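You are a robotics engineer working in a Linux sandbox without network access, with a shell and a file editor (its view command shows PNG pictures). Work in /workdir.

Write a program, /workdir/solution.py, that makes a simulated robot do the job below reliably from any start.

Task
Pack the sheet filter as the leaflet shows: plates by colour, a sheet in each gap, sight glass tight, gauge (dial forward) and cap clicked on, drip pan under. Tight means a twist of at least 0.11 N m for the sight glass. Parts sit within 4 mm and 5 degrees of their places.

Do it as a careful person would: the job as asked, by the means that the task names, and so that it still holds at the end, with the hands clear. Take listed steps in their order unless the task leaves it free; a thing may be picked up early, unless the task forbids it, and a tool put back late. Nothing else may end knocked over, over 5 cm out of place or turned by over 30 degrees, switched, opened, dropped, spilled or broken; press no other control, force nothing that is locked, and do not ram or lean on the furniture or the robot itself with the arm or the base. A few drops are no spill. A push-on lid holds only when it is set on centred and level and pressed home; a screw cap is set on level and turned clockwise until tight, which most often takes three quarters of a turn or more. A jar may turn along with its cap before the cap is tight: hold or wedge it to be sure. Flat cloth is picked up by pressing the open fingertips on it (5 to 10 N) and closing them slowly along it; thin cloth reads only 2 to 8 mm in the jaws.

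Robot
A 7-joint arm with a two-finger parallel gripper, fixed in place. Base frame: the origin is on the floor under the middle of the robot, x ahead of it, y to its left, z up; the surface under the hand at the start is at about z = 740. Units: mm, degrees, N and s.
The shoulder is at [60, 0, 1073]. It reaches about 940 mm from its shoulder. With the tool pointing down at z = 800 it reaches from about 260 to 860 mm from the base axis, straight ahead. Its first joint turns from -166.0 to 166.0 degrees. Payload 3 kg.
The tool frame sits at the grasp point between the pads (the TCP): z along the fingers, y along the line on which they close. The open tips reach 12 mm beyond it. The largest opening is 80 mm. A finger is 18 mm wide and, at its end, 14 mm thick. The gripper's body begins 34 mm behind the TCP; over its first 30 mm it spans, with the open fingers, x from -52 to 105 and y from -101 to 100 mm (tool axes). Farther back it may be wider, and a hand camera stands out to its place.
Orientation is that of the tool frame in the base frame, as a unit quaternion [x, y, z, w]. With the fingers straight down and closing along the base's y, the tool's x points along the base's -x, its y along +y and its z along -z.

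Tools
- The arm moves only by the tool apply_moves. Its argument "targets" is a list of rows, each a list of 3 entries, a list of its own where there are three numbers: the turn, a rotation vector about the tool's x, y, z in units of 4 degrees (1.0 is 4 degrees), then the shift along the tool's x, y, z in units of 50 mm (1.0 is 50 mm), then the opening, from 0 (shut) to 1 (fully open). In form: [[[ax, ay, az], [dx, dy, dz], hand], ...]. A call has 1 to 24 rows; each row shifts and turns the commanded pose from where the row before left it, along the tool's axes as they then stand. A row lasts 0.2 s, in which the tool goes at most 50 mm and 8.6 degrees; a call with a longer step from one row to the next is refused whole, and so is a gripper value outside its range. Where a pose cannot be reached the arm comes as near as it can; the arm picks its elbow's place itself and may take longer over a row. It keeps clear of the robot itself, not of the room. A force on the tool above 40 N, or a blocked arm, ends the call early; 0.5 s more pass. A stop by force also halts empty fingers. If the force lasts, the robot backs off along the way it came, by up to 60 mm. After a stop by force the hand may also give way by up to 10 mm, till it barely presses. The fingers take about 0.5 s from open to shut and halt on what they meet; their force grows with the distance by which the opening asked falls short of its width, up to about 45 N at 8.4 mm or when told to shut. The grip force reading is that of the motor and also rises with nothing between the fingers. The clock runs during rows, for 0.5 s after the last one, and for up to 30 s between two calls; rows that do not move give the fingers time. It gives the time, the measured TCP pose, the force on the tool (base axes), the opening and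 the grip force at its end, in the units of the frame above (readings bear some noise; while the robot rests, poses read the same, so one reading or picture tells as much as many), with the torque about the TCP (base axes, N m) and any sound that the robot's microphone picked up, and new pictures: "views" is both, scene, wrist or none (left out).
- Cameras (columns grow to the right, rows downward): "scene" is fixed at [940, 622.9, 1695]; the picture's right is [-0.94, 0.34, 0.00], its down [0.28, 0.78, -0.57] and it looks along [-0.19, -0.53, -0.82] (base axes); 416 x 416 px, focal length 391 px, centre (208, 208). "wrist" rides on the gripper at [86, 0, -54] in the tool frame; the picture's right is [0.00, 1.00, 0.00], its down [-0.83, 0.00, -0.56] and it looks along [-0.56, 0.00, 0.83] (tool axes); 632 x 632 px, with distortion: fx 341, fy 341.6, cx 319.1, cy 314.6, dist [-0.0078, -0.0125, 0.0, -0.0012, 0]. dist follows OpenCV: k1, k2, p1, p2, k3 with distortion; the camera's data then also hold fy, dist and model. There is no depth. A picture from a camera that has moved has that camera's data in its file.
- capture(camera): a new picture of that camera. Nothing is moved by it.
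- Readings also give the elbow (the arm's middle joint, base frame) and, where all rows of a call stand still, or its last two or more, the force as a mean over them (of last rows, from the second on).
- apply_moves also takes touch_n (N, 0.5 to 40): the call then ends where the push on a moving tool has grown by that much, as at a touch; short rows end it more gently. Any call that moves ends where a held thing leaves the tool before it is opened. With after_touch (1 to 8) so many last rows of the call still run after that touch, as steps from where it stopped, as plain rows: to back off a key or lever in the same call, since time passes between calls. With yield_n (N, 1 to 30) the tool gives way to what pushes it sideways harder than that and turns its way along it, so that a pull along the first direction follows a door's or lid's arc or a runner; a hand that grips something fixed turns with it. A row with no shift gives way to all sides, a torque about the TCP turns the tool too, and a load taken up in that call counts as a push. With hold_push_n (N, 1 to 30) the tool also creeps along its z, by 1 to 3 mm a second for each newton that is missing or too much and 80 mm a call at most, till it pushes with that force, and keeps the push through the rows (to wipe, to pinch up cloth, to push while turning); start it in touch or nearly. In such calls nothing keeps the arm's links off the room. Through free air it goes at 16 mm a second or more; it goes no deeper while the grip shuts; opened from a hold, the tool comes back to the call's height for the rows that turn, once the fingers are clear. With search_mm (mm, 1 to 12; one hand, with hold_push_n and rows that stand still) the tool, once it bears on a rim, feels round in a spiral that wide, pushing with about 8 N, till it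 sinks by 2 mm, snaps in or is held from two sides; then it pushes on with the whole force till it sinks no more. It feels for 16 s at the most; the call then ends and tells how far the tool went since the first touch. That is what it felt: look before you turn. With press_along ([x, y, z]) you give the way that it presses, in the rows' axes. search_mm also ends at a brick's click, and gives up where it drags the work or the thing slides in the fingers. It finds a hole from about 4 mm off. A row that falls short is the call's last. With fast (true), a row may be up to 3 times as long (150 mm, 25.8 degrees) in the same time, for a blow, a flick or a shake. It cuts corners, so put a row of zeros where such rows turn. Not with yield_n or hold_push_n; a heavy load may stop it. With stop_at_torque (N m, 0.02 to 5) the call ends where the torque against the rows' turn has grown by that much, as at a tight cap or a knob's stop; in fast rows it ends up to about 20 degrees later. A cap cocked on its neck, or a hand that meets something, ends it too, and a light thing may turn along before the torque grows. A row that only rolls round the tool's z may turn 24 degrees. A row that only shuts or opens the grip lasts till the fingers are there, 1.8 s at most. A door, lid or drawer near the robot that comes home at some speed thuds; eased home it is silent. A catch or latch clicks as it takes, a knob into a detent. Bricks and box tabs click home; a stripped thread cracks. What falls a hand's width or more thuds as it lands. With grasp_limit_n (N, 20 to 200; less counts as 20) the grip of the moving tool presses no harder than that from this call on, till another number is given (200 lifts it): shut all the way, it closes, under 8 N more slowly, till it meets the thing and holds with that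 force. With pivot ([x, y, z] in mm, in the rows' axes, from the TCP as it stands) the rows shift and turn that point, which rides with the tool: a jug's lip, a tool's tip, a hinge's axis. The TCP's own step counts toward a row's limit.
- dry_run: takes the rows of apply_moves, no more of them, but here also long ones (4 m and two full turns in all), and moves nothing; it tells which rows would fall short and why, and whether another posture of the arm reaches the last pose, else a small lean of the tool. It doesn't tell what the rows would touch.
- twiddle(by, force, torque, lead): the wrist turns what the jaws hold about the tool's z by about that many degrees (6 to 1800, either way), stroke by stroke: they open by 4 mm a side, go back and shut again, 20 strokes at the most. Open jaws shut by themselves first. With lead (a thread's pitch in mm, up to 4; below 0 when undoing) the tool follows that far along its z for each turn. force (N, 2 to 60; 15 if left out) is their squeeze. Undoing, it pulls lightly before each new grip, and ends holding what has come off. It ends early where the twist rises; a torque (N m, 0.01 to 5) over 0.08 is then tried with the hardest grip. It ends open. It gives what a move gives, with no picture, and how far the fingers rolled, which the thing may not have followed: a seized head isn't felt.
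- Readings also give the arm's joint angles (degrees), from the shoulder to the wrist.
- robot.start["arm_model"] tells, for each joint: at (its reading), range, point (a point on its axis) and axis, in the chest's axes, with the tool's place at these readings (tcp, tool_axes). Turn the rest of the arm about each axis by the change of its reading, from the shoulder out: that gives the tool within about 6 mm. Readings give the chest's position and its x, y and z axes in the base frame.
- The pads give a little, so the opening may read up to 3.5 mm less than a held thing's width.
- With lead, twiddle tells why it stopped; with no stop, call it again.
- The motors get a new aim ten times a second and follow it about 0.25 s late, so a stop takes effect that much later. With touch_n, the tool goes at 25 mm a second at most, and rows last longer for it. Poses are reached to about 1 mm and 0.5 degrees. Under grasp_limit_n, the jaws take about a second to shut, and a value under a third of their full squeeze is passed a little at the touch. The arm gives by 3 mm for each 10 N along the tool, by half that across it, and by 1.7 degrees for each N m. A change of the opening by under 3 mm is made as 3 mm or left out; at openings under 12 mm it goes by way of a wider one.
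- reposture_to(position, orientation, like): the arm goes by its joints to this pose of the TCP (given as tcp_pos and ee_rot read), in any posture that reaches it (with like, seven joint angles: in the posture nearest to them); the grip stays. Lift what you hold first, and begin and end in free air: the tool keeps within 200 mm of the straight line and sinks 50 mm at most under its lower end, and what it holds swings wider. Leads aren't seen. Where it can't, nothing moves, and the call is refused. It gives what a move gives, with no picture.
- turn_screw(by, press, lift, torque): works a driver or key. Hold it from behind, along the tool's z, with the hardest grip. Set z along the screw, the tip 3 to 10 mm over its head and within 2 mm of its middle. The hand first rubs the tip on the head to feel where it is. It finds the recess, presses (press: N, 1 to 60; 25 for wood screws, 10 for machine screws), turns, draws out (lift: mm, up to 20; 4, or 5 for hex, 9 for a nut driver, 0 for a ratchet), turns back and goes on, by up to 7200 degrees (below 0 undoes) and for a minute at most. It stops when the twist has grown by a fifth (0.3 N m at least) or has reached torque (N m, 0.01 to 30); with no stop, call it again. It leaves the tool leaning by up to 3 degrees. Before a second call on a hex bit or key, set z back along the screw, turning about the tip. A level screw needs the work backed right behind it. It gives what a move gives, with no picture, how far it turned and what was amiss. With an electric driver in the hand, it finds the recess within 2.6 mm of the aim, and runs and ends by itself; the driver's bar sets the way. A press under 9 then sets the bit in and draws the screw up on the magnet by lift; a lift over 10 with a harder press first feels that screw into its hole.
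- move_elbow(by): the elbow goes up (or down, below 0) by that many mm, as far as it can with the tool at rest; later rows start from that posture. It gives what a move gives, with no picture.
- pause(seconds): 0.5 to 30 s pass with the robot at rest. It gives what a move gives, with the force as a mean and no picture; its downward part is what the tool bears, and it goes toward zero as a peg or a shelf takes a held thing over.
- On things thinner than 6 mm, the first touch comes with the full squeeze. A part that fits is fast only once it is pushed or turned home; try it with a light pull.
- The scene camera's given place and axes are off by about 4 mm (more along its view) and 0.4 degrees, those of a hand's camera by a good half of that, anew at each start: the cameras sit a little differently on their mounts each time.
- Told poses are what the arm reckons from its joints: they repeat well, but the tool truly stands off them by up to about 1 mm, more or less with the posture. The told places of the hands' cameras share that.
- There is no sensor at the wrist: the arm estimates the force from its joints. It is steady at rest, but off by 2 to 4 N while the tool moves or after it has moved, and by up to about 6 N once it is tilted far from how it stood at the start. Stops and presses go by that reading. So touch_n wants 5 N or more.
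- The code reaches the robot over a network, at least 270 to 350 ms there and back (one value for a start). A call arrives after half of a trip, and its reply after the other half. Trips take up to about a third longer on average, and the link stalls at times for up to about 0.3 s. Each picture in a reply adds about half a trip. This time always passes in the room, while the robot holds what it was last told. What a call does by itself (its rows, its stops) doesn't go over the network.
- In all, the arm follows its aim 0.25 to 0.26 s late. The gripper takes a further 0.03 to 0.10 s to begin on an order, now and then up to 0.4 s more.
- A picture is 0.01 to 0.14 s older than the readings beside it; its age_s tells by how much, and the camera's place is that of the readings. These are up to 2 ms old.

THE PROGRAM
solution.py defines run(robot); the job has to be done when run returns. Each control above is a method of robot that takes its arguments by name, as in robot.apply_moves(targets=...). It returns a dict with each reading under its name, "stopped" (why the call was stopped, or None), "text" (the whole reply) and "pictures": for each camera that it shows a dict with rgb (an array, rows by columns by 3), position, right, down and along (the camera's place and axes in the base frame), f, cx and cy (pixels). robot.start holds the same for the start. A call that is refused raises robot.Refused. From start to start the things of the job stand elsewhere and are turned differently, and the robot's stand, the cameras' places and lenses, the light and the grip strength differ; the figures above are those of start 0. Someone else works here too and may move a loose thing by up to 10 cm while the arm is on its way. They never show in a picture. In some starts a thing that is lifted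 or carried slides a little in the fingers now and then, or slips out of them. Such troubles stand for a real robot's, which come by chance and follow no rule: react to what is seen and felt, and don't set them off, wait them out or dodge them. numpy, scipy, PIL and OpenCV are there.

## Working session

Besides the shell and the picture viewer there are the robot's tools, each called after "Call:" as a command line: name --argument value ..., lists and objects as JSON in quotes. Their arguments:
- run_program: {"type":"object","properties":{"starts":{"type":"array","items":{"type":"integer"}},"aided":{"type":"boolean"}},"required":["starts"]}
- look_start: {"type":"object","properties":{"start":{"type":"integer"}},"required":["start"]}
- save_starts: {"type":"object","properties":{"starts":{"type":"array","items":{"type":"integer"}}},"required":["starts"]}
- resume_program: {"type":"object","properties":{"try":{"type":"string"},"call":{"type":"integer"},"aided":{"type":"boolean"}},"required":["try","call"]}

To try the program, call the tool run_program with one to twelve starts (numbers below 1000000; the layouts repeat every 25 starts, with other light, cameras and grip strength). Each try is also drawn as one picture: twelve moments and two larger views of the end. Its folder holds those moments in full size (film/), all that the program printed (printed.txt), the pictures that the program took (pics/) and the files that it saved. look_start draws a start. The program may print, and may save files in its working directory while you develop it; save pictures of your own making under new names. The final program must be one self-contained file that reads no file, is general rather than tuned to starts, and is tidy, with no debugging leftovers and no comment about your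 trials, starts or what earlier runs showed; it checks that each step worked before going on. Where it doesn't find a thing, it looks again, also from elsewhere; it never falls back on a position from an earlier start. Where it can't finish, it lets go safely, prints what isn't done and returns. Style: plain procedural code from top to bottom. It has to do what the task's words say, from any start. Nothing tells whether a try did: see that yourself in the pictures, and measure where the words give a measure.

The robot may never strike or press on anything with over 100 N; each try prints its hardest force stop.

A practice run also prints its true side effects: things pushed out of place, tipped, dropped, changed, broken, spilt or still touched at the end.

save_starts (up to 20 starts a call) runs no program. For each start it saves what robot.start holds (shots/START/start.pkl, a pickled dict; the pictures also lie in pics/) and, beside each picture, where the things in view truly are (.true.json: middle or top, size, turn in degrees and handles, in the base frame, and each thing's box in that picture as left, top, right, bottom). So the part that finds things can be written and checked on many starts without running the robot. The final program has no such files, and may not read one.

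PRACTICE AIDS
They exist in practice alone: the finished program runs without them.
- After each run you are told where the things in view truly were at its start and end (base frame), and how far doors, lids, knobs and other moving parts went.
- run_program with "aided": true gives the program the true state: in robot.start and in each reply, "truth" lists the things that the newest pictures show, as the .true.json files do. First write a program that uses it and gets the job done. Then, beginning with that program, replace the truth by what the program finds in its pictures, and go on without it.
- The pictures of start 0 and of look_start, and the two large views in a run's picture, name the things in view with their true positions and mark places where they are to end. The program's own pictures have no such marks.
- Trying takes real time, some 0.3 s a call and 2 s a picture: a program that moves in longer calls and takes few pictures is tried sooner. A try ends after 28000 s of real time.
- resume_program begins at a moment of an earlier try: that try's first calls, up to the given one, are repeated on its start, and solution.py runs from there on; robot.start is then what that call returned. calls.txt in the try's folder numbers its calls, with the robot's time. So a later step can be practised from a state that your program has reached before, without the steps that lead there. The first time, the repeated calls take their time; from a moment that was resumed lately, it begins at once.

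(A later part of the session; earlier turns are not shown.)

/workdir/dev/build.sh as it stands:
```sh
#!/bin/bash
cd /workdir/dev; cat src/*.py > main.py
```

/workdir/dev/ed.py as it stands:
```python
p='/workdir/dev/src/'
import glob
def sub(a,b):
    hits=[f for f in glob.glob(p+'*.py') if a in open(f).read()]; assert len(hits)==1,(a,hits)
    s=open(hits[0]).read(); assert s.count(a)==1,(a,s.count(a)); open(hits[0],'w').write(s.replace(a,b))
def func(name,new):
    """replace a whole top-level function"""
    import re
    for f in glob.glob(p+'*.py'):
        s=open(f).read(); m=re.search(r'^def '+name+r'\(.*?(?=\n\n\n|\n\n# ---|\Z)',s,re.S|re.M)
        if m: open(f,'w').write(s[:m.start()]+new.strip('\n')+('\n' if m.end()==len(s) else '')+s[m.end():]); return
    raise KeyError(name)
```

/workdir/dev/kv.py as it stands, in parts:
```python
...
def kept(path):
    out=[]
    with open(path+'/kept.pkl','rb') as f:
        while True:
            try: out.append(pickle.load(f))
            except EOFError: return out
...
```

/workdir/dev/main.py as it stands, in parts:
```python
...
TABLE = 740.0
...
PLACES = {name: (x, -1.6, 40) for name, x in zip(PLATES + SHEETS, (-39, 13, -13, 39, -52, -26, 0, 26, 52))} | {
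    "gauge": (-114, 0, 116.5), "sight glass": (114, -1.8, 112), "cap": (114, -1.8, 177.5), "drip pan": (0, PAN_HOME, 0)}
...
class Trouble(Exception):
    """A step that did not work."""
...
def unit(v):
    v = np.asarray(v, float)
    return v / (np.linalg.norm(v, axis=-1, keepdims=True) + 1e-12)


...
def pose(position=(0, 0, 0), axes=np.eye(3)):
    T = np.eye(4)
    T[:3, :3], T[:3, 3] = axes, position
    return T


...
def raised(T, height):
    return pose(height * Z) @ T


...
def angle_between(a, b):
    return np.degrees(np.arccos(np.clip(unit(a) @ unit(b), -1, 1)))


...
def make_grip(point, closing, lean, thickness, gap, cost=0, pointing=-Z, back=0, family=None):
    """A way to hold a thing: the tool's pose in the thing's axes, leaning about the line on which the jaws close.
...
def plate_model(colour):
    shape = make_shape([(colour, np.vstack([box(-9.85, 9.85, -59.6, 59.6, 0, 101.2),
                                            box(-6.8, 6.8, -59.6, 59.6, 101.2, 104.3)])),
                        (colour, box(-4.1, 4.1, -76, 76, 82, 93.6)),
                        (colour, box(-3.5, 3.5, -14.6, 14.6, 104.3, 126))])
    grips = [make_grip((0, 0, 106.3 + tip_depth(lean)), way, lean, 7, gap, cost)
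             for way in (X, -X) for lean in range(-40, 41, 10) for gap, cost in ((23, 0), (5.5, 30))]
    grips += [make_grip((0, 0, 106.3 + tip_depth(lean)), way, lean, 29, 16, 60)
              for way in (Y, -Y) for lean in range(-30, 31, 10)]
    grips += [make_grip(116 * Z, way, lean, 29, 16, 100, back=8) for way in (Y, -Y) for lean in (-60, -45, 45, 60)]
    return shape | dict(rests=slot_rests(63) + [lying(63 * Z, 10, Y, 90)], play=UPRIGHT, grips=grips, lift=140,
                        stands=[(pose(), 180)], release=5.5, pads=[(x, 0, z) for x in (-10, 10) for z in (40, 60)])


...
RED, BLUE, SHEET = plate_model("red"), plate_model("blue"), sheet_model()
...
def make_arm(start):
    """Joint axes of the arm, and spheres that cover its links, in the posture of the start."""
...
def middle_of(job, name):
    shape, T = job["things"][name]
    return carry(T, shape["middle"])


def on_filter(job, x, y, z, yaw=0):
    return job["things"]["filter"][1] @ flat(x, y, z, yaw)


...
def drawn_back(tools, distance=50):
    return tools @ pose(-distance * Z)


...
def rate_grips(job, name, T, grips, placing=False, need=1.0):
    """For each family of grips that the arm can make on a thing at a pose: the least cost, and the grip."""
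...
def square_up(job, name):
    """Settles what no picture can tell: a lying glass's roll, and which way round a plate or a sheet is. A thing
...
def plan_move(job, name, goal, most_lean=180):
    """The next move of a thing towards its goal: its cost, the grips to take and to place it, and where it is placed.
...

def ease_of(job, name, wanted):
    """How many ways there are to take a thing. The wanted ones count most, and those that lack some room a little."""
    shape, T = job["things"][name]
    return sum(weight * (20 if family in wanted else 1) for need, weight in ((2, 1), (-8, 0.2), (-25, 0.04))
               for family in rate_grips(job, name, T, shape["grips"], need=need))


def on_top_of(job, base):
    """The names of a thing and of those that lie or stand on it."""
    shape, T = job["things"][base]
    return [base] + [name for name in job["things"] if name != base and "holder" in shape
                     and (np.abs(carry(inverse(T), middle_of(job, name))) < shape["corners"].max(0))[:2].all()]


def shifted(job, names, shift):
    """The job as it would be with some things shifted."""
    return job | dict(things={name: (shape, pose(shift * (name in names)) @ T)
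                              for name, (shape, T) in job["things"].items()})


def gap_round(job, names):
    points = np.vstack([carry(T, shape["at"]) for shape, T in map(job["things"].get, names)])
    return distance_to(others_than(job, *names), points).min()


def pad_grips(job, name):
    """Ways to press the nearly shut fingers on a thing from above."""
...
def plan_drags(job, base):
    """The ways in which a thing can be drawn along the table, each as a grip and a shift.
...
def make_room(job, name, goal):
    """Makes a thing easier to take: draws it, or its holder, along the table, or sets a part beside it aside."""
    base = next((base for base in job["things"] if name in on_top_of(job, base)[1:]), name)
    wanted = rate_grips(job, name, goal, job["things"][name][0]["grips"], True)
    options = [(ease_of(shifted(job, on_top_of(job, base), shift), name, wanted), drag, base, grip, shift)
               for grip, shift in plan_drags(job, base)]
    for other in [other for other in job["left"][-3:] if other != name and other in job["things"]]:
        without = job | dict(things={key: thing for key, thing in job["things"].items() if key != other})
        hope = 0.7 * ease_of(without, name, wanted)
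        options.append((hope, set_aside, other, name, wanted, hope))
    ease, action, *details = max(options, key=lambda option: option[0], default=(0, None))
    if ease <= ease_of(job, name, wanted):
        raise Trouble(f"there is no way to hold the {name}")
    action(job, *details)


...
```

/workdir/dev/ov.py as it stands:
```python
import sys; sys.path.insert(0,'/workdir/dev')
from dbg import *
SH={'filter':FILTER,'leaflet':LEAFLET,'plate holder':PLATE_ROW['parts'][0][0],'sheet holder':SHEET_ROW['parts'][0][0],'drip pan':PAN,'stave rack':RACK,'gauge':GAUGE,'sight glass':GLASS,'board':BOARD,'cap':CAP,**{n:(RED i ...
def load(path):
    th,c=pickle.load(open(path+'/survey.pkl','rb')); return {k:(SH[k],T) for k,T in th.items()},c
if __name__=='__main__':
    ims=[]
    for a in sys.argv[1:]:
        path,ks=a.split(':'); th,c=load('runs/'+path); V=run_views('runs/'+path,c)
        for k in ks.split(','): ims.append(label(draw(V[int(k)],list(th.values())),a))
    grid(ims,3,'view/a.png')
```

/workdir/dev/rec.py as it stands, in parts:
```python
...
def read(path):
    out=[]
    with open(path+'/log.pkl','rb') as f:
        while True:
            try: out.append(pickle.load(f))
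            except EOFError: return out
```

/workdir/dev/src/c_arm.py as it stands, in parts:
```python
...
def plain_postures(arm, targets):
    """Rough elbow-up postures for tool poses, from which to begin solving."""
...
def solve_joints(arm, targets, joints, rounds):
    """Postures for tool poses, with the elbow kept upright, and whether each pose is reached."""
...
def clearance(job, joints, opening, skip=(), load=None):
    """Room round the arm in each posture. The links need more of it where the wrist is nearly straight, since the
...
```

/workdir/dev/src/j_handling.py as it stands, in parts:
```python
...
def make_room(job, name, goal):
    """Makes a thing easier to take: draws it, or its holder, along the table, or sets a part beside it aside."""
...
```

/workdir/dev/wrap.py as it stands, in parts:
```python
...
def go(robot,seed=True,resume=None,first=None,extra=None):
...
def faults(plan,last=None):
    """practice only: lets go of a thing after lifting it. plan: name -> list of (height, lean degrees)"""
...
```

View /workdir/view/a.png

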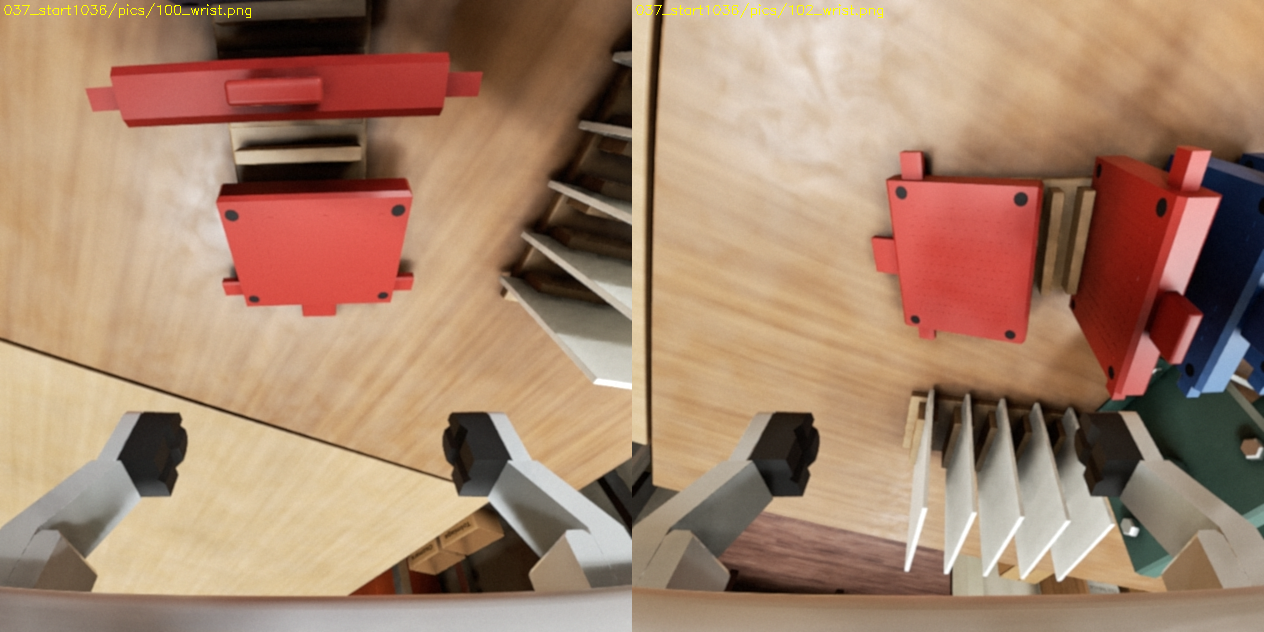

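```bash
cd /workdir && cat > /tmp/e2.py <<'E'
import sys; sys.path.insert(0,'/workdir/dev')
from ed import *
func('ease_of','''def ease_of(job, name, wanted):
    """How many ways there are to take a thing. The wanted ones count most, and those that lack some room a little.

    Where there are none, a thing that is clear of all others still counts for more than one that leans on them."""
    shape, T = job["things"][name]
    return np.clip(gap_round(job, [name]), 0, 30) / 1000 + sum(
        weight * (20 if family in wanted else 1) for need, weight in ((2, 1), (-8, 0.2), (-25, 0.04))
        for family in rate_grips(job, name, T, shape["grips"], need=need))
''')
sub('''    base = next((base for base in job["things"] if name in on_top_of(job, base)[1:]), name)
    wanted = rate_grips(job, name, goal, job["things"][name][0]["grips"], True)
    options = [(ease_of(shifted(job, on_top_of(job, base), shift), name, wanted), drag, base, grip, shift)
               for grip, shift in plan_drags(job, base)]
''','''    wanted = rate_grips(job, name, goal, job["things"][name][0]["grips"], True)
    options = [(ease_of(shifted(job, on_top_of(job, base), shift), name, wanted), drag, base, grip, shift)
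               for base in job["things"] if name in on_top_of(job, base) for grip, shift in plan_drags(job, base)]
''')
E
python3 /tmp/e2.py; dev/build.sh; cat > /tmp/f5.py <<'E'
import sys; sys.path.insert(0,'/workdir/dev')
from main import *
import ov,kv,pickle,main,time
from rec import read
main.log=lambda job,*t:print(*t)
path='/workdir/runs/037_start1036'
K=kv.kept(path); th=dict(K[-1][4]); name='first red plate'; th[name]=K[-1][3][0]
start=read(path)[0][2]
job=dict(arm=make_arm(start),things={k:(ov.SH[k],T) for k,T in th.items()},homes={},floor=TABLE,held=None,hindered=[],left=list(PLACES))
goal=on_filter(job,*PLACES[name]); F=th['filter']
wanted=rate_grips(job,name,goal,RED['grips'],True)
print(ease_of(job,name,wanted),gap_round(job,[name]))
for grip,shift in plan_drags(job,name): print(shift.round(),grip['lean'],grip['pose'][:3,3].round(),ease_of(shifted(job,[name],shift),name,wanted))
T=th[name]
for d in (40,60,80):
  up=unit(T[:3,2]*(1,1,0)); Tf=pose(T[:3,3]*(1,1,0)+d*up+(TABLE+10)*Z,np.c_[np.cross(T[:3,1],up),T[:3,1],up])
  job['things'][name]=RED,Tf
  for k in range(4):
    cost,take,place,target=plan_move(job,name,goal,40)
    if np.isinf(cost) or target is goal: break
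    job['things'][name]=RED,target
E
time python3 /tmp/f5.py
```

```text
0.004588097941693832 4.588097941693832
[-35. -20.   0.] 0 [-21.  -0.  57.] 0.00469056998769609
[-20. -35.   0.] 0 [-21.  -0.  57.] 0.011719374588429286
plan first red plate: direct inf best inf of 1 here 0 there 36
plan first red plate: direct inf best inf of 1 here 0 there 36
plan first red plate: direct inf best inf of 1 here 0 there 36
real	0m1.482s
user	0m1.559s
sys	0m0.114s
```

```bash
cd /workdir && cat >> /tmp/f5.py <<'E'
print(T.round(2)); print(th['plate holder'].round(2), th['sheet holder'].round(2))
up=unit(T[:3,2]*(1,1,0)); side=np.cross(up,Z)*np.sign(np.cross(up,Z)@T[:3,1])
for d in (20,40,80):
  Tf=pose(T[:3,3]*(1,1,0)+d*up+(TABLE+10)*Z,np.c_[np.cross(side,up),side,up])
  for g in RED['grips']:
    tool=Tf@g['pose']; tilt=angle_between(tool[:3,2],-Z)
    if tilt<70 and g['thickness']>20:
        out=[]
        for P in (tool,drawn_back(tool),raised(tool,140)):
            j,ok=solve_joints(job['arm'],P[None],plain_postures(job['arm'],P[None]),30); out.append((bool(ok[0]),clearance(job,j,g['opening'],(name,)).round(1)[0].item()))
        print(d,g['lean'],round(tilt),out,j.round())
E
python3 /tmp/f5.py | tail -40; sed -n 1,58p dev/src/c_arm.py
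```

```text
0.004588097941693832 4.588097941693832
[-35. -20.   0.] 0 [-21.  -0.  57.] 0.00469056998769609
[-20. -35.   0.] 0 [-21.  -0.  57.] 0.011719374588429286
plan first red plate: direct inf best inf of 1 here 0 there 36
plan first red plate: direct inf best inf of 1 here 0 there 36
plan first red plate: direct inf best inf of 1 here 0 there 36
[[ 8.0000e-02  9.6000e-01 -2.8000e-01  3.5114e+02]
 [ 2.8000e-01 -2.9000e-01 -9.2000e-01 -4.8984e+02]
 [-9.6000e-01 -0.0000e+00 -2.9000e-01  7.8014e+02]
 [ 0.0000e+00  0.0000e+00  0.0000e+00  1.0000e+00]]
[[ 2.8000e-01 -9.6000e-01  0.0000e+00  3.6264e+02]
 [ 9.6000e-01  2.8000e-01  0.0000e+00 -4.1516e+02]
 [ 0.0000e+00  0.0000e+00  1.0000e+00  7.4000e+02]
 [ 0.0000e+00  0.0000e+00  0.0000e+00  1.0000e+00]] [[ 4.9000e-01 -8.7000e-01  0.0000e+00  5.5910e+02]
 [ 8.7000e-01  4.9000e-01  0.0000e+00 -5.7557e+02]
 [ 0.0000e+00  0.0000e+00  1.0000e+00  7.4000e+02]
 [ 0.0000e+00  0.0000e+00  0.0000e+00  1.0000e+00]]
20 30 60 [(False, 45.0), (False, 3.7), (False, -49.5)] [[-55.  92.  22.  36. 146. 138. 112.]]
20 30 60 [(False, 45.0), (False, 45.0), (False, 45.0)] [[-54.  85. 157.  36. 157. 151. 112.]]
20 60 30 [(True, 2.8), (True, 45.0), (True, 45.0)] [[-73.  50.   0.  66.  16.  89.  30.]]
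20 45 45 [(False, -46.8), (False, 45.0), (False, 45.0)] [[-77.  74.   5.  36.  20. 118.  36.]]
20 45 45 [(False, -87.7), (False, 45.0), (False, 45.0)] [[ -77.   74.    5.   36.   20.  118. -144.]]
20 60 30 [(True, 2.8), (True, 45.0), (True, 45.0)] [[ -73.   50.    0.   66.   16.   89. -150.]]
40 30 60 [(False, 45.0), (False, -13.5), (False, -46.8)] [[-56.  92.  11.  36. 149. 130. 112.]]
40 30 60 [(False, 45.0), (False, 45.0), (False, 45.0)] [[-54.  84. 157.  36. 157. 146. 112.]]
40 60 30 [(True, 2.8), (True, 45.0), (True, 45.0)] [[-74.  55.   0.  57.  16.  93.  30.]]
40 45 45 [(False, 45.0), (False, 45.0), (False, 32.1)] [[-55.  92.  81.  36. 124. 165. 112.]]
40 45 45 [(False, 45.0), (False, 45.0), (False, 0.0)] [[-41.  92. 100.  36. 135. 168.  88.]]
40 60 30 [(True, 2.8), (True, 45.0), (True, 45.0)] [[ -74.   55.    0.   57.   16.   93. -150.]]
80 30 60 [(False, 30.7), (False, -52.8), (False, -48.9)] [[-57.  92.  13.  36. 145. 125. 112.]]
80 30 60 [(False, 45.0), (False, 45.0), (False, 45.0)] [[-59.  85. 157.  36. 157. 148. 112.]]
80 60 30 [(False, 1.4), (False, 15.7), (False, 11.7)] [[-77.  79.   4.  36.  12. 112.  34.]]
80 45 45 [(False, 45.0), (False, 45.0), (False, 19.3)] [[-76.  92.  79.  39. 156. 141. 112.]]
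80 45 45 [(False, 45.0), (False, 45.0), (False, 45.0)] [[-60.  92. 157.  38. 155. 147. 112.]]
80 60 30 [(False, -2.7), (False, 12.3), (False, -15.8)] [[ -77.   79.    4.   36.   12.  112. -146.]]

# ---------------------------------------------------------------- the arm's model

def make_arm(start):
    """Joint axes of the arm, and spheres that cover its links, in the posture of the start."""
    told, chest = start["arm_model"], pose(start["chest position"], np.array(start["chest axes"]).T)
    point, axis = carry(chest, told["point"]), unit(np.array(told["axis"]) @ chest[:3, :3].T)
    spheres = [(2, point[2] - d * axis[2], 75) for d in (20, 100, 180)]
    spheres += [(3, point[3] + s * axis[3], 68) for s in (-45, 45)]
    spheres += [(4, point[4] - d * axis[4] + s * axis[5], r)
                for d, s, r in ((340, 0, 68), (275, 0, 67), (205, 12, 66), (145, 48, 57), (95, 72, 50), (45, 84, 49),
                                (0, 85, 52), (0, 40, 53), (0, -10, 53))]
    link, centre, radius = map(np.array, zip(*spheres))
    return dict(at=np.array(told["at"]), limits=np.array(told["range"]), point=point, axis=axis,
                cross=np.cross(axis[:, None], -np.eye(3)), link=link, centre=centre, radius=radius,
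                tool=chest @ pose(told["tcp"], Rotation.from_matrix(np.array(told["tool_axes"]).T).as_matrix()))


def hand_spheres(opening):
    """Rows of x, y, z and radius that cover the hand, in the tool frame."""
    rows = [(0, y, -53, 20) for y in np.linspace(-83, 83, 11)]
    rows += [(0, y, -80, 31) for y in np.linspace(-70, 70, 5)]
    rows += [(x, y, z, 16) for x in (-12, 12) for y in (-88, 88) for z in (-70, -98)]
    rows += [(0, 0, z, 47) for z in (-135, -165, -195, -225)] + [(0, -68, -128, 28), (0, 88, -108, 14)]
    rows += [(-45, y, z, 8) for y in (-10, 10) for z in (-48, -60, -72)]
    rows += [(92, y, -62, 17) for y in (-4, 4)] + [(65, 0, -74, 10), (45, 0, -82, 10)]
    for side in (-1, 1):
        rows += [(x, side * (opening / 2 + y), z, 2) for x in (-7, 7) for y in (2, 7, 12) for z in (10, 2, -7)]
        rows += [(x, side * (opening / 2 + y), z, 6) for x in (-5, 5) for y, z in ((15, -16), (20, -27))]
    return np.array(rows, float)


def link_poses(arm, joints):
    """How each link has moved since the start, for postures of shape (n, 7)."""
    angle = np.radians(joints - arm["at"])[..., None, None]
    axes = np.eye(3) + np.sin(angle) * arm["cross"] + (1 - np.cos(angle)) * (arm["cross"] @ arm["cross"])
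    links = np.zeros(joints.shape + (4, 4))
    links[..., :3, :3], links[..., 3, 3] = axes, 1
    links[..., :3, 3] = arm["point"] - (axes @ arm["point"][..., None])[..., 0]
    for i in range(1, 7):
        links[:, i] = links[:, i - 1] @ links[:, i]
    return links


def tool_poses(arm, joints):
    return link_poses(arm, joints)[:, 6] @ arm["tool"]


def plain_postures(arm, targets):
    """Rough elbow-up postures for tool poses, from which to begin solving."""
    wrist = targets[:, :3, 3] - 200 * targets[:, :3, 2] - arm["point"][0]
    bearing = np.degrees(np.arctan2(wrist[:, 1], wrist[:, 0]))
    x, z = targets[:, :3, 0], targets[:, :3, 2]
    level = x - (z - Z) * (x[:, 2:] / (z[:, 2:] - 1.001))
    roll = bearing + 180 - np.degrees(np.arctan2(level[:, 1], level[:, 0]))
    middle = arm["limits"][6].mean()
    joints = np.tile([0.0, 15, 0, 100, 0, 65, 0], (len(targets), 1))
    joints[:, 0], joints[:, 6] = bearing, (roll - middle + 180) % 360 - 180 + middle
```

```bash
cd /workdir && python3 - <<'E'
import sys; sys.path.insert(0,'/workdir/dev')
from ed import *
sub('''    grips += [make_grip(116 * Z, way, lean, 29, 16, 100, back=8) for way in (Y, -Y) for lean in (-60, -45, 45, 60)]''',
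'''    grips += [make_grip(116 * Z, way, side * lean, 29, 16, 100, back=8)
              for way in (Y, -Y) for side in (-1, 1) for lean in (45, 60, 68)]''')
E
dev/build.sh; sed -n 50,58p runs/037_start1036/calls.txt | cut -c1-150; cat > solution.py <<'E'
import sys; sys.path.insert(0,'/workdir/dev')
from wrap import *
def run(robot):
    faults({},'second red plate'); go(robot,resume=('037_start1036',53))
E
```

```text
50 164.4 s reposture_to
51 164.8 s capture
52 168.4 s reposture_to
53 168.9 s capture
54 172.1 s apply_moves
55 173.4 s apply_moves
56 176.8 s reposture_to
57 177.2 s capture
58 180.8 s reposture_to
```

Call:
resume_program --try "037_start1036" --call 53

```text
start 1036: the program ran to its end; ended at 422 s after 122 calls; force stops 0; side effects: none; picture: runs/043_start1036/film.png
truly, at the start (base frame, mm): inlet plate middle [342.0, -487.0, 813.0], turned 74.0 degrees; outlet plate middle [370.0, -391.0, 813.0], turned 74.0 degrees; inlet plate middle [356.0, -439.0, 813.0], turned 74.0 degrees; outlet plate middle [384.0, -343.0, 813.0], turned 74.0 degrees; filter sheet middle [523.0, -641.0, 810.0], turned 61.0 degrees; filter sheet middle [541.0, -608.0, 810.0], turned 61.0 degrees; filter sheet middle [560.0, -575.0, 810.0], turned 61.0 degrees; filter sheet middle [578.0, -542.0, 810.0], turned 61.0 degrees; filter sheet middle [597.0, -508.0, 810.0], turned 61.0 degrees; drip pan middle [866.0, -295.0, 755.0], turned 40.0 degrees; pressure gauge middle [899.0, -193.0, 756.0], turned 15.0 degrees; sight glass middle [900.0, -103.0, 787.0], turned 26.0 degrees; vent cap middle [860.0, -58.0, 757.0], turned -53.0 degrees; leaflet middle [590.0, -93.0, 873.0], turned 46.0 degrees; plate holder middle [363.0, -415.0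, 753.0], turned 74.0 degrees
truly, at the end (base frame, mm): inlet plate middle [334.0, -547.0, 763.0], turned -106.0 degrees; outlet plate middle [370.0, -391.0, 813.0], turned 74.0 degrees; inlet plate middle [356.0, -439.0, 813.0], turned 74.0 degrees; outlet plate middle [384.0, -343.0, 813.0], turned 74.0 degrees; filter sheet middle [523.0, -641.0, 810.0], turned 61.0 degrees; filter sheet middle [541.0, -608.0, 810.0], turned 61.0 degrees; filter sheet middle [560.0, -575.0, 810.0], turned 61.0 degrees; filter sheet middle [578.0, -542.0, 810.0], turned 61.0 degrees; filter sheet middle [597.0, -508.0, 810.0], turned 61.0 degrees; drip pan middle [866.0, -295.0, 755.0], turned 40.0 degrees; pressure gauge middle [899.0, -193.0, 756.0], turned 15.0 degrees; sight glass middle [900.0, -103.0, 787.0], turned 26.0 degrees; vent cap middle [860.0, -58.0, 757.0], turned -53.0 degrees; leaflet middle [590.0, -93.0, 873.0], turned 46.0 degrees
Stopped: there is no way to hold the first red plate. Not done: first red plate, second red plate, first blue plate, second blue plate, sheet 1, sheet 2, sheet 3, sheet 4, sheet 5, gauge, sight glass, cap, drip pan.
112
```

```bash
cd /workdir && cut -c1-190 runs/043_start1036/log.txt | head -70
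```

```text
plan first red plate: direct inf best inf of 1 here 0 there 36
TROUBLE there is no way to hold the first red plate
  [1] 172.0 apply n4 {'touch_n': 15} [309.6, -540.7, 972.4] F [-2.6, 1.3, -0.4] w 79.9 0.0 q [-66, 14, 1, 115, 0, 51, -46]
  [2] 173.3 apply n2  [309.7, -540.8, 972.3] F [-2.7, 1.2, -0.6] w 79.9 0.0 q [-66, 14, 1, 115, 0, 51, -46] mean force: [-2.64, 1.28, -0.5]
  [3] 176.7 repos n0  [341.9, -525.2, 943.3] F [-1.2, -0.2, -1.4] w 79.9 0.0 q [-62, 17, 0, 116, 0, 47, 47]
  [4] capture wrist
  [5] 180.7 repos n0  [309.6, -541.4, 943.2] F [0.6, 2.0, 0.6] w 79.9 0.0 q [-66, 17, 0, 116, 0, 48, -47]
  [6] capture wrist
confirm2 first red plate moved [1.5 0.6] colour 1.00 0.76 [-282.5   93.3   39.4] yaw 29.3 tilt 106.6
off 314.7 163.4
plan first red plate: direct inf best inf of 1 here 0 there 36
TROUBLE there is no way to hold the first red plate
  [7] 184.4 apply n4 {'touch_n': 15} [309.9, -540.9, 975.1] F [0.0, -0.6, 0.1] w 79.9 0.1 q [-65, 14, 0, 114, 0, 52, -47]
  [8] 185.7 apply n2  [309.8, -541.0, 974.9] F [0.0, -0.6, 0.0] w 79.9 0.2 q [-65, 14, 0, 114, 0, 52, -47] mean force: [-0.01, -0.6, 0.03]
  [9] 189.1 repos n0  [341.7, -523.5, 943.1] F [0.1, -0.2, 0.1] w 79.9 0.1 q [-63, 17, 1, 116, -1, 47, 47]
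  [10] capture wrist
  [11] 193.3 repos n0  [310.3, -540.3, 943.0] F [0.8, 0.8, 0.1] w 79.9 0.1 q [-66, 17, 1, 116, -1, 47, -46]
  [12] capture wrist
confirm2 first red plate moved [0.8 0.2] colour 0.99 0.78 [-282.4   93.2   40.2] yaw 29.3 tilt 106.7
off 314.5 163.4
plan first red plate: direct inf best inf of 1 here 0 there 36
TROUBLE there is no way to hold the first red plate
  [13] 196.8 apply n4 {'touch_n': 15} [309.9, -539.9, 975.5] F [-0.7, 1.2, -0.5] w 79.9 0.0 q [-66, 14, 1, 115, 0, 51, -46]
  [14] 198.3 apply n2  [309.9, -539.9, 975.4] F [-0.9, 1.2, -0.5] w 79.9 0.1 q [-66, 14, 1, 115, 0, 51, -46] mean force: [-0.92, 1.16, -0.47]
  [15] 201.7 repos n0  [341.9, -523.6, 944.2] F [0.4, -0.3, 1.4] w 79.9 0.1 q [-63, 17, 1, 116, -1, 47, 47]
  [16] capture wrist
  [17] 205.7 repos n0  [309.7, -540.3, 944.0] F [-0.5, 1.4, 0.6] w 79.9 0.1 q [-65, 17, -1, 116, 0, 47, -47]
  [18] capture wrist
confirm2 first red plate moved [0.5 0.2] colour 0.99 0.79 [-282.5   93.5   39.7] yaw 28.9 tilt 106.7
off 314.6 163.3
plan first red plate: direct inf best inf of 1 here 0 there 36
TROUBLE there is no way to hold the first red plate
  [19] 209.2 apply n4 {'touch_n': 15} [309.6, -539.7, 975.8] F [-0.4, 0.0, -0.8] w 79.9 0.0 q [-64, 14, -1, 115, 0, 51, -47]
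  [20] 210.6 apply n2  [309.7, -539.8, 975.7] F [-0.6, 0.0, -0.8] w 79.9 0.1 q [-64, 14, -1, 115, 0, 51, -47] mean force: [-0.44, 0.0, -0.73]
  [21] 214.0 repos n0  [341.8, -524.0, 944.1] F [-0.1, 0.6, 0.8] w 79.9 0.0 q [-63, 17, 1, 116, -1, 47, 47]
  [22] capture wrist
  [23] 218.0 repos n0  [309.6, -539.8, 943.9] F [0.4, 0.5, -0.1] w 79.9 0.0 q [-65, 17, 0, 116, 0, 47, -46]
  [24] capture wrist
confirm2 first red plate moved [0.2 0.1] colour 0.98 0.77 [-282.6   93.4   39.5] yaw 29.1 tilt 106.6
off 314.8 163.3
plan first red plate: direct inf best inf of 1 here 0 there 36
TROUBLE there is no way to hold the first red plate
  [25] 221.7 apply n4 {'touch_n': 15} [309.7, -539.5, 975.6] F [-1.1, 0.5, 0.2] w 79.9 0.1 q [-65, 14, 0, 115, 0, 51, -46]
  [26] 223.0 apply n2  [309.6, -539.6, 975.5] F [-1.1, 0.8, 0.5] w 79.9 0.1 q [-65, 14, 0, 115, 0, 51, -46] mean force: [-1.07, 0.54, 0.43]
  [27] 226.4 repos n0  [341.7, -523.1, 943.4] F [0.2, -0.6, -0.7] w 79.9 0.0 q [-62, 17, 1, 116, 0, 47, 46]
  [28] capture wrist
  [29] 230.4 repos n0  [309.4, -539.6, 943.1] F [-0.3, 0.5, -1.4] w 79.9 0.1 q [-66, 17, 1, 116, -1, 47, -46]
  [30] capture wrist
confirm2 first red plate moved [0.8 0.3] colour 0.99 0.80 [-282.5   93.6   40.3] yaw 29.0 tilt 106.9
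off 314.5 163.3
plan first red plate: direct inf best inf of 1 here 0 there 36
TROUBLE there is no way to hold the first red plate
  [31] 234.0 apply n4 {'touch_n': 15} [309.1, -539.6, 975.3] F [-0.2, 0.1, -2.0] w 79.9 0.0 q [-66, 14, 1, 115, -1, 51, -46]
  [32] 235.3 apply n2  [309.1, -539.7, 975.1] F [-0.2, 0.0, -2.0] w 79.9 0.1 q [-66, 14, 1, 115, -1, 51, -46] mean force: [-0.28, -0.15, -1.85]
  [33] 238.7 repos n0  [341.4, -523.8, 944.4] F [-0.2, 0.4, -1.0] w 79.9 0.0 q [-62, 17, 0, 116, 0, 47, 46]
  [34] capture wrist
  [35] 242.6 repos n0  [309.4, -540.2, 944.3] F [-2.0, 0.1, 0.0] w 79.9 0.1 q [-65, 17, 0, 116, 0, 48, -47]
  [36] capture wrist
confirm2 first red plate moved [1.2 0.4] colour 0.98 0.75 [-282.5   93.2   39.1] yaw 29.1 tilt 106.5
off 314.8 163.3
plan first red plate: direct inf best inf of 1 here 0 there 36
TROUBLE there is no way to hold the first red plate
  [37] 246.2 apply n4 {'touch_n': 15} [309.7, -539.7, 976.3] F [1.0, 0.7, -0.2] w 79.9 0.1 q [-65, 14, -1, 115, 0, 52, -47]
  [38] 247.4 apply n2  [309.7, -539.8, 976.2] F [1.1, 0.6, -0.1] w 79.9 0.0 q [-65, 14, -1, 115, 0, 52, -47] mean force: [1.07, 0.61, -0.11]
  [39] 250.9 repos n0  [341.8, -523.7, 943.0] F [-0.1, 0.1, -0.3] w 79.9 0.0 q [-61, 17, -1, 116, 0, 47, 47]
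  [40] capture wrist
  [41] 255.1 repos n0  [309.6, -540.7, 943.2] F [-0.8, 1.5, -0.7] w 79.9 0.1 q [-66, 17, 0, 116, 0, 47, -47]
  [42] capture wrist
confirm2 first red plate moved [0.9 0.3] colour 0.99 0.78 [-282.5   93.3   40.1] yaw 29.4 tilt 106.8
off 314.5 163.4
```

```bash
cd /workdir && cat > /tmp/f6.py <<'E'
import sys; sys.path.insert(0,'/workdir/dev')
from main import *
import ov,kv,pickle,main,time
from rec import read
np.set_printoptions(suppress=True,precision=2)
main.log=lambda job,*t:print(*t)
path='/workdir/runs/043_start1036'
K=kv.kept(path); name='first red plate'
start=read('/workdir/runs/037_start1036')[0][2]
for k in K[:4]:
    th=dict(k[4]); th[name]=k[3][0]
    job=dict(arm=make_arm(start),things={k:(ov.SH[k],T) for k,T in th.items()},homes={},floor=TABLE,held=None,hindered=[],left=list(PLACES))
    square_up(job,name)
    goal=on_filter(job,*PLACES[name]); F=th['filter']
    wanted=rate_grips(job,name,goal,RED['grips'],True)
    print(ease_of(job,name,wanted),gap_round(job,[name]),len(pad_grips(job,name)),job['things'][name][1][:3].round(2).tolist())
    for grip,shift in plan_drags(job,name): print(shift.round(),grip['lean'],grip['pose'][:3,3].round(),ease_of(shifted(job,[name],shift),name,wanted))
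E
python3 /tmp/f6.py
```

```text
0.28377275832517107 3.7727583251710257 288 [[0.08, 0.96, -0.28, 351.21], [0.27, -0.29, -0.92, -489.95], [-0.96, -0.0, -0.29, 779.37]]
[-35. -20.   0.] 0 [-22.  -0.  57.] 0.003937450039712609
[-20. -35.   0.] 0 [-22.  -0.  57.] 0.011547151886670225
0.2845574797750839 4.557479775083834 288 [[0.08, 0.96, -0.28, 351.24], [0.28, -0.29, -0.92, -489.95], [-0.96, -0.0, -0.29, 780.15]]
[-35. -20.   0.] 0 [-21.  -0.  57.] 0.004652988293363147
[-20. -35.   0.] 0 [-21.  -0.  57.] 0.01182492969302799
0.28416016186868537 4.16016186868535 288 [[0.08, 0.96, -0.28, 351.07], [0.28, -0.29, -0.92, -489.81], [-0.96, -0.0, -0.29, 779.68]]
[-35. -20.   0.] 0 [-21.  -0.  57.] 0.004312977684847442
[-20. -35.   0.] 0 [-21.  -0.  57.] 0.011523927232416771
0.28391033603717497 3.910336037174943 288 [[0.08, 0.96, -0.28, 351.01], [0.27, -0.29, -0.92, -489.89], [-0.96, -0.0, -0.29, 779.48]]
[-35. -20.   0.] 0 [-21.  -0.  57.] 0.004074399797648865
[-20. -35.   0.] 0 [-21.  -0.  57.] 0.01156888625847835
```

```bash
cd /workdir && cat > /tmp/e2.py <<'E'
import sys; sys.path.insert(0,'/workdir/dev')
from ed import *
func('ease_of','''def ease_of(job, name, wanted):
    """How many ways there are to take a thing. The wanted ones count most, and those that lack some room a little."""
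    shape, T = job["things"][name]
    return sum(weight * (20 if family in wanted else 1) for need, weight in ((2, 1), (-8, 0.2), (-25, 0.04))
               for family in rate_grips(job, name, T, shape["grips"], need=need))


def openness(job, name):
    """How clear of the others a thing lies, and how well within the arm's reach."""
    reach = np.linalg.norm((middle_of(job, name) - job["arm"]["point"][0])[:2])
    return min(gap_round(job, [name]), 20) - 0.1 * abs(reach - 480)
''')
func('make_room','''def make_room(job, name, goal):
    """Makes a thing easier to take: draws it, or its holder, along the table, or sets a part beside it aside.
    If none of that promises a hold, draws it towards open table."""
    wanted = rate_grips(job, name, goal, job["things"][name][0]["grips"], True)
    options = [(ease_of(shifted(job, on_top_of(job, base), shift), name, wanted), drag, base, grip, shift)
               for base in job["things"] if name in on_top_of(job, base) for grip, shift in plan_drags(job, base)]
    for other in [other for other in job["left"][-3:] if other != name and other in job["things"]]:
        without = job | dict(things={key: thing for key, thing in job["things"].items() if key != other})
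        hope = 0.7 * ease_of(without, name, wanted)
        options.append((hope, set_aside, other, name, wanted, hope))
    options = [option for option in options if option[0] > ease_of(job, name, wanted)] or [
        (gain, drag, name, grip, shift) for grip, shift in plan_drags(job, name)
        if (gain := openness(shifted(job, [name], shift), name) - openness(job, name)) > 1]
    if not options:
        raise Trouble(f"there is no way to hold the {name}")
    _, action, *details = max(options, key=lambda option: option[0])
    action(job, *details)
''')
E
python3 /tmp/e2.py; dev/build.sh; python3 - <<'E'
import re
p='/workdir/dev/src/j_handling.py'; s=open(p).read()
s=s.replace('''    options = [option for option in options if option[0] > ease_of(job, name, wanted)] or [''','''    ease = ease_of(job, name, wanted)
    options = [option for option in options if option[0] > ease] or [''')
open(p,'w').write(s)
E
dev/build.sh
```

```text
(no output)
```

Call:
resume_program --try "037_start1036" --call 53

```text
start 1036: the program ran to its end; ended at 553 s after 175 calls; force stops 1, the hardest at 40 N; side effects: none; picture: runs/044_start1036/film.png
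truly, at the start (base frame, mm): inlet plate middle [342.0, -487.0, 813.0], turned 74.0 degrees; outlet plate middle [370.0, -391.0, 813.0], turned 74.0 degrees; inlet plate middle [356.0, -439.0, 813.0], turned 74.0 degrees; outlet plate middle [384.0, -343.0, 813.0], turned 74.0 degrees; filter sheet middle [523.0, -641.0, 810.0], turned 61.0 degrees; filter sheet middle [541.0, -608.0, 810.0], turned 61.0 degrees; filter sheet middle [560.0, -575.0, 810.0], turned 61.0 degrees; filter sheet middle [578.0, -542.0, 810.0], turned 61.0 degrees; filter sheet middle [597.0, -508.0, 810.0], turned 61.0 degrees; drip pan middle [866.0, -295.0, 755.0], turned 40.0 degrees; pressure gauge middle [899.0, -193.0, 756.0], turned 15.0 degrees; sight glass middle [900.0, -103.0, 787.0], turned 26.0 degrees; vent cap middle [860.0, -58.0, 757.0], turned -53.0 degrees; leaflet middle [590.0, -93.0, 873.0], turned 46.0 degrees; plate holder middle [363.0, -415.0, 753.0], turned 74.0 degrees
truly, at the end (base frame, mm): inlet plate middle [591.0, -384.0, 843.0], turned -135.0 degrees; outlet plate middle [370.0, -391.0, 813.0], turned 74.0 degrees; inlet plate middle [628.0, -348.0, 843.0], turned 45.0 degrees; outlet plate middle [384.0, -343.0, 813.0], turned 74.0 degrees; filter sheet middle [523.0, -641.0, 810.0], turned 61.0 degrees; filter sheet middle [541.0, -608.0, 810.0], turned 61.0 degrees; filter sheet middle [560.0, -575.0, 810.0], turned 61.0 degrees; filter sheet middle [578.0, -542.0, 810.0], turned 61.0 degrees; filter sheet middle [597.0, -508.0, 810.0], turned 61.0 degrees; drip pan middle [866.0, -295.0, 755.0], turned 40.0 degrees; pressure gauge middle [899.0, -193.0, 756.0], turned 15.0 degrees; sight glass middle [900.0, -103.0, 787.0], turned 26.0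 degrees; vent cap middle [860.0, -58.0, 757.0], turned -53.0 degrees; leaflet middle [590.0, -93.0, 873.0], turned 46.0 degrees
Stopped: practice ends. Not done: second red plate, first blue plate, second blue plate, sheet 1, sheet 2, sheet 3, sheet 4, sheet 5, gauge, sight glass, cap, drip pan.
183
```

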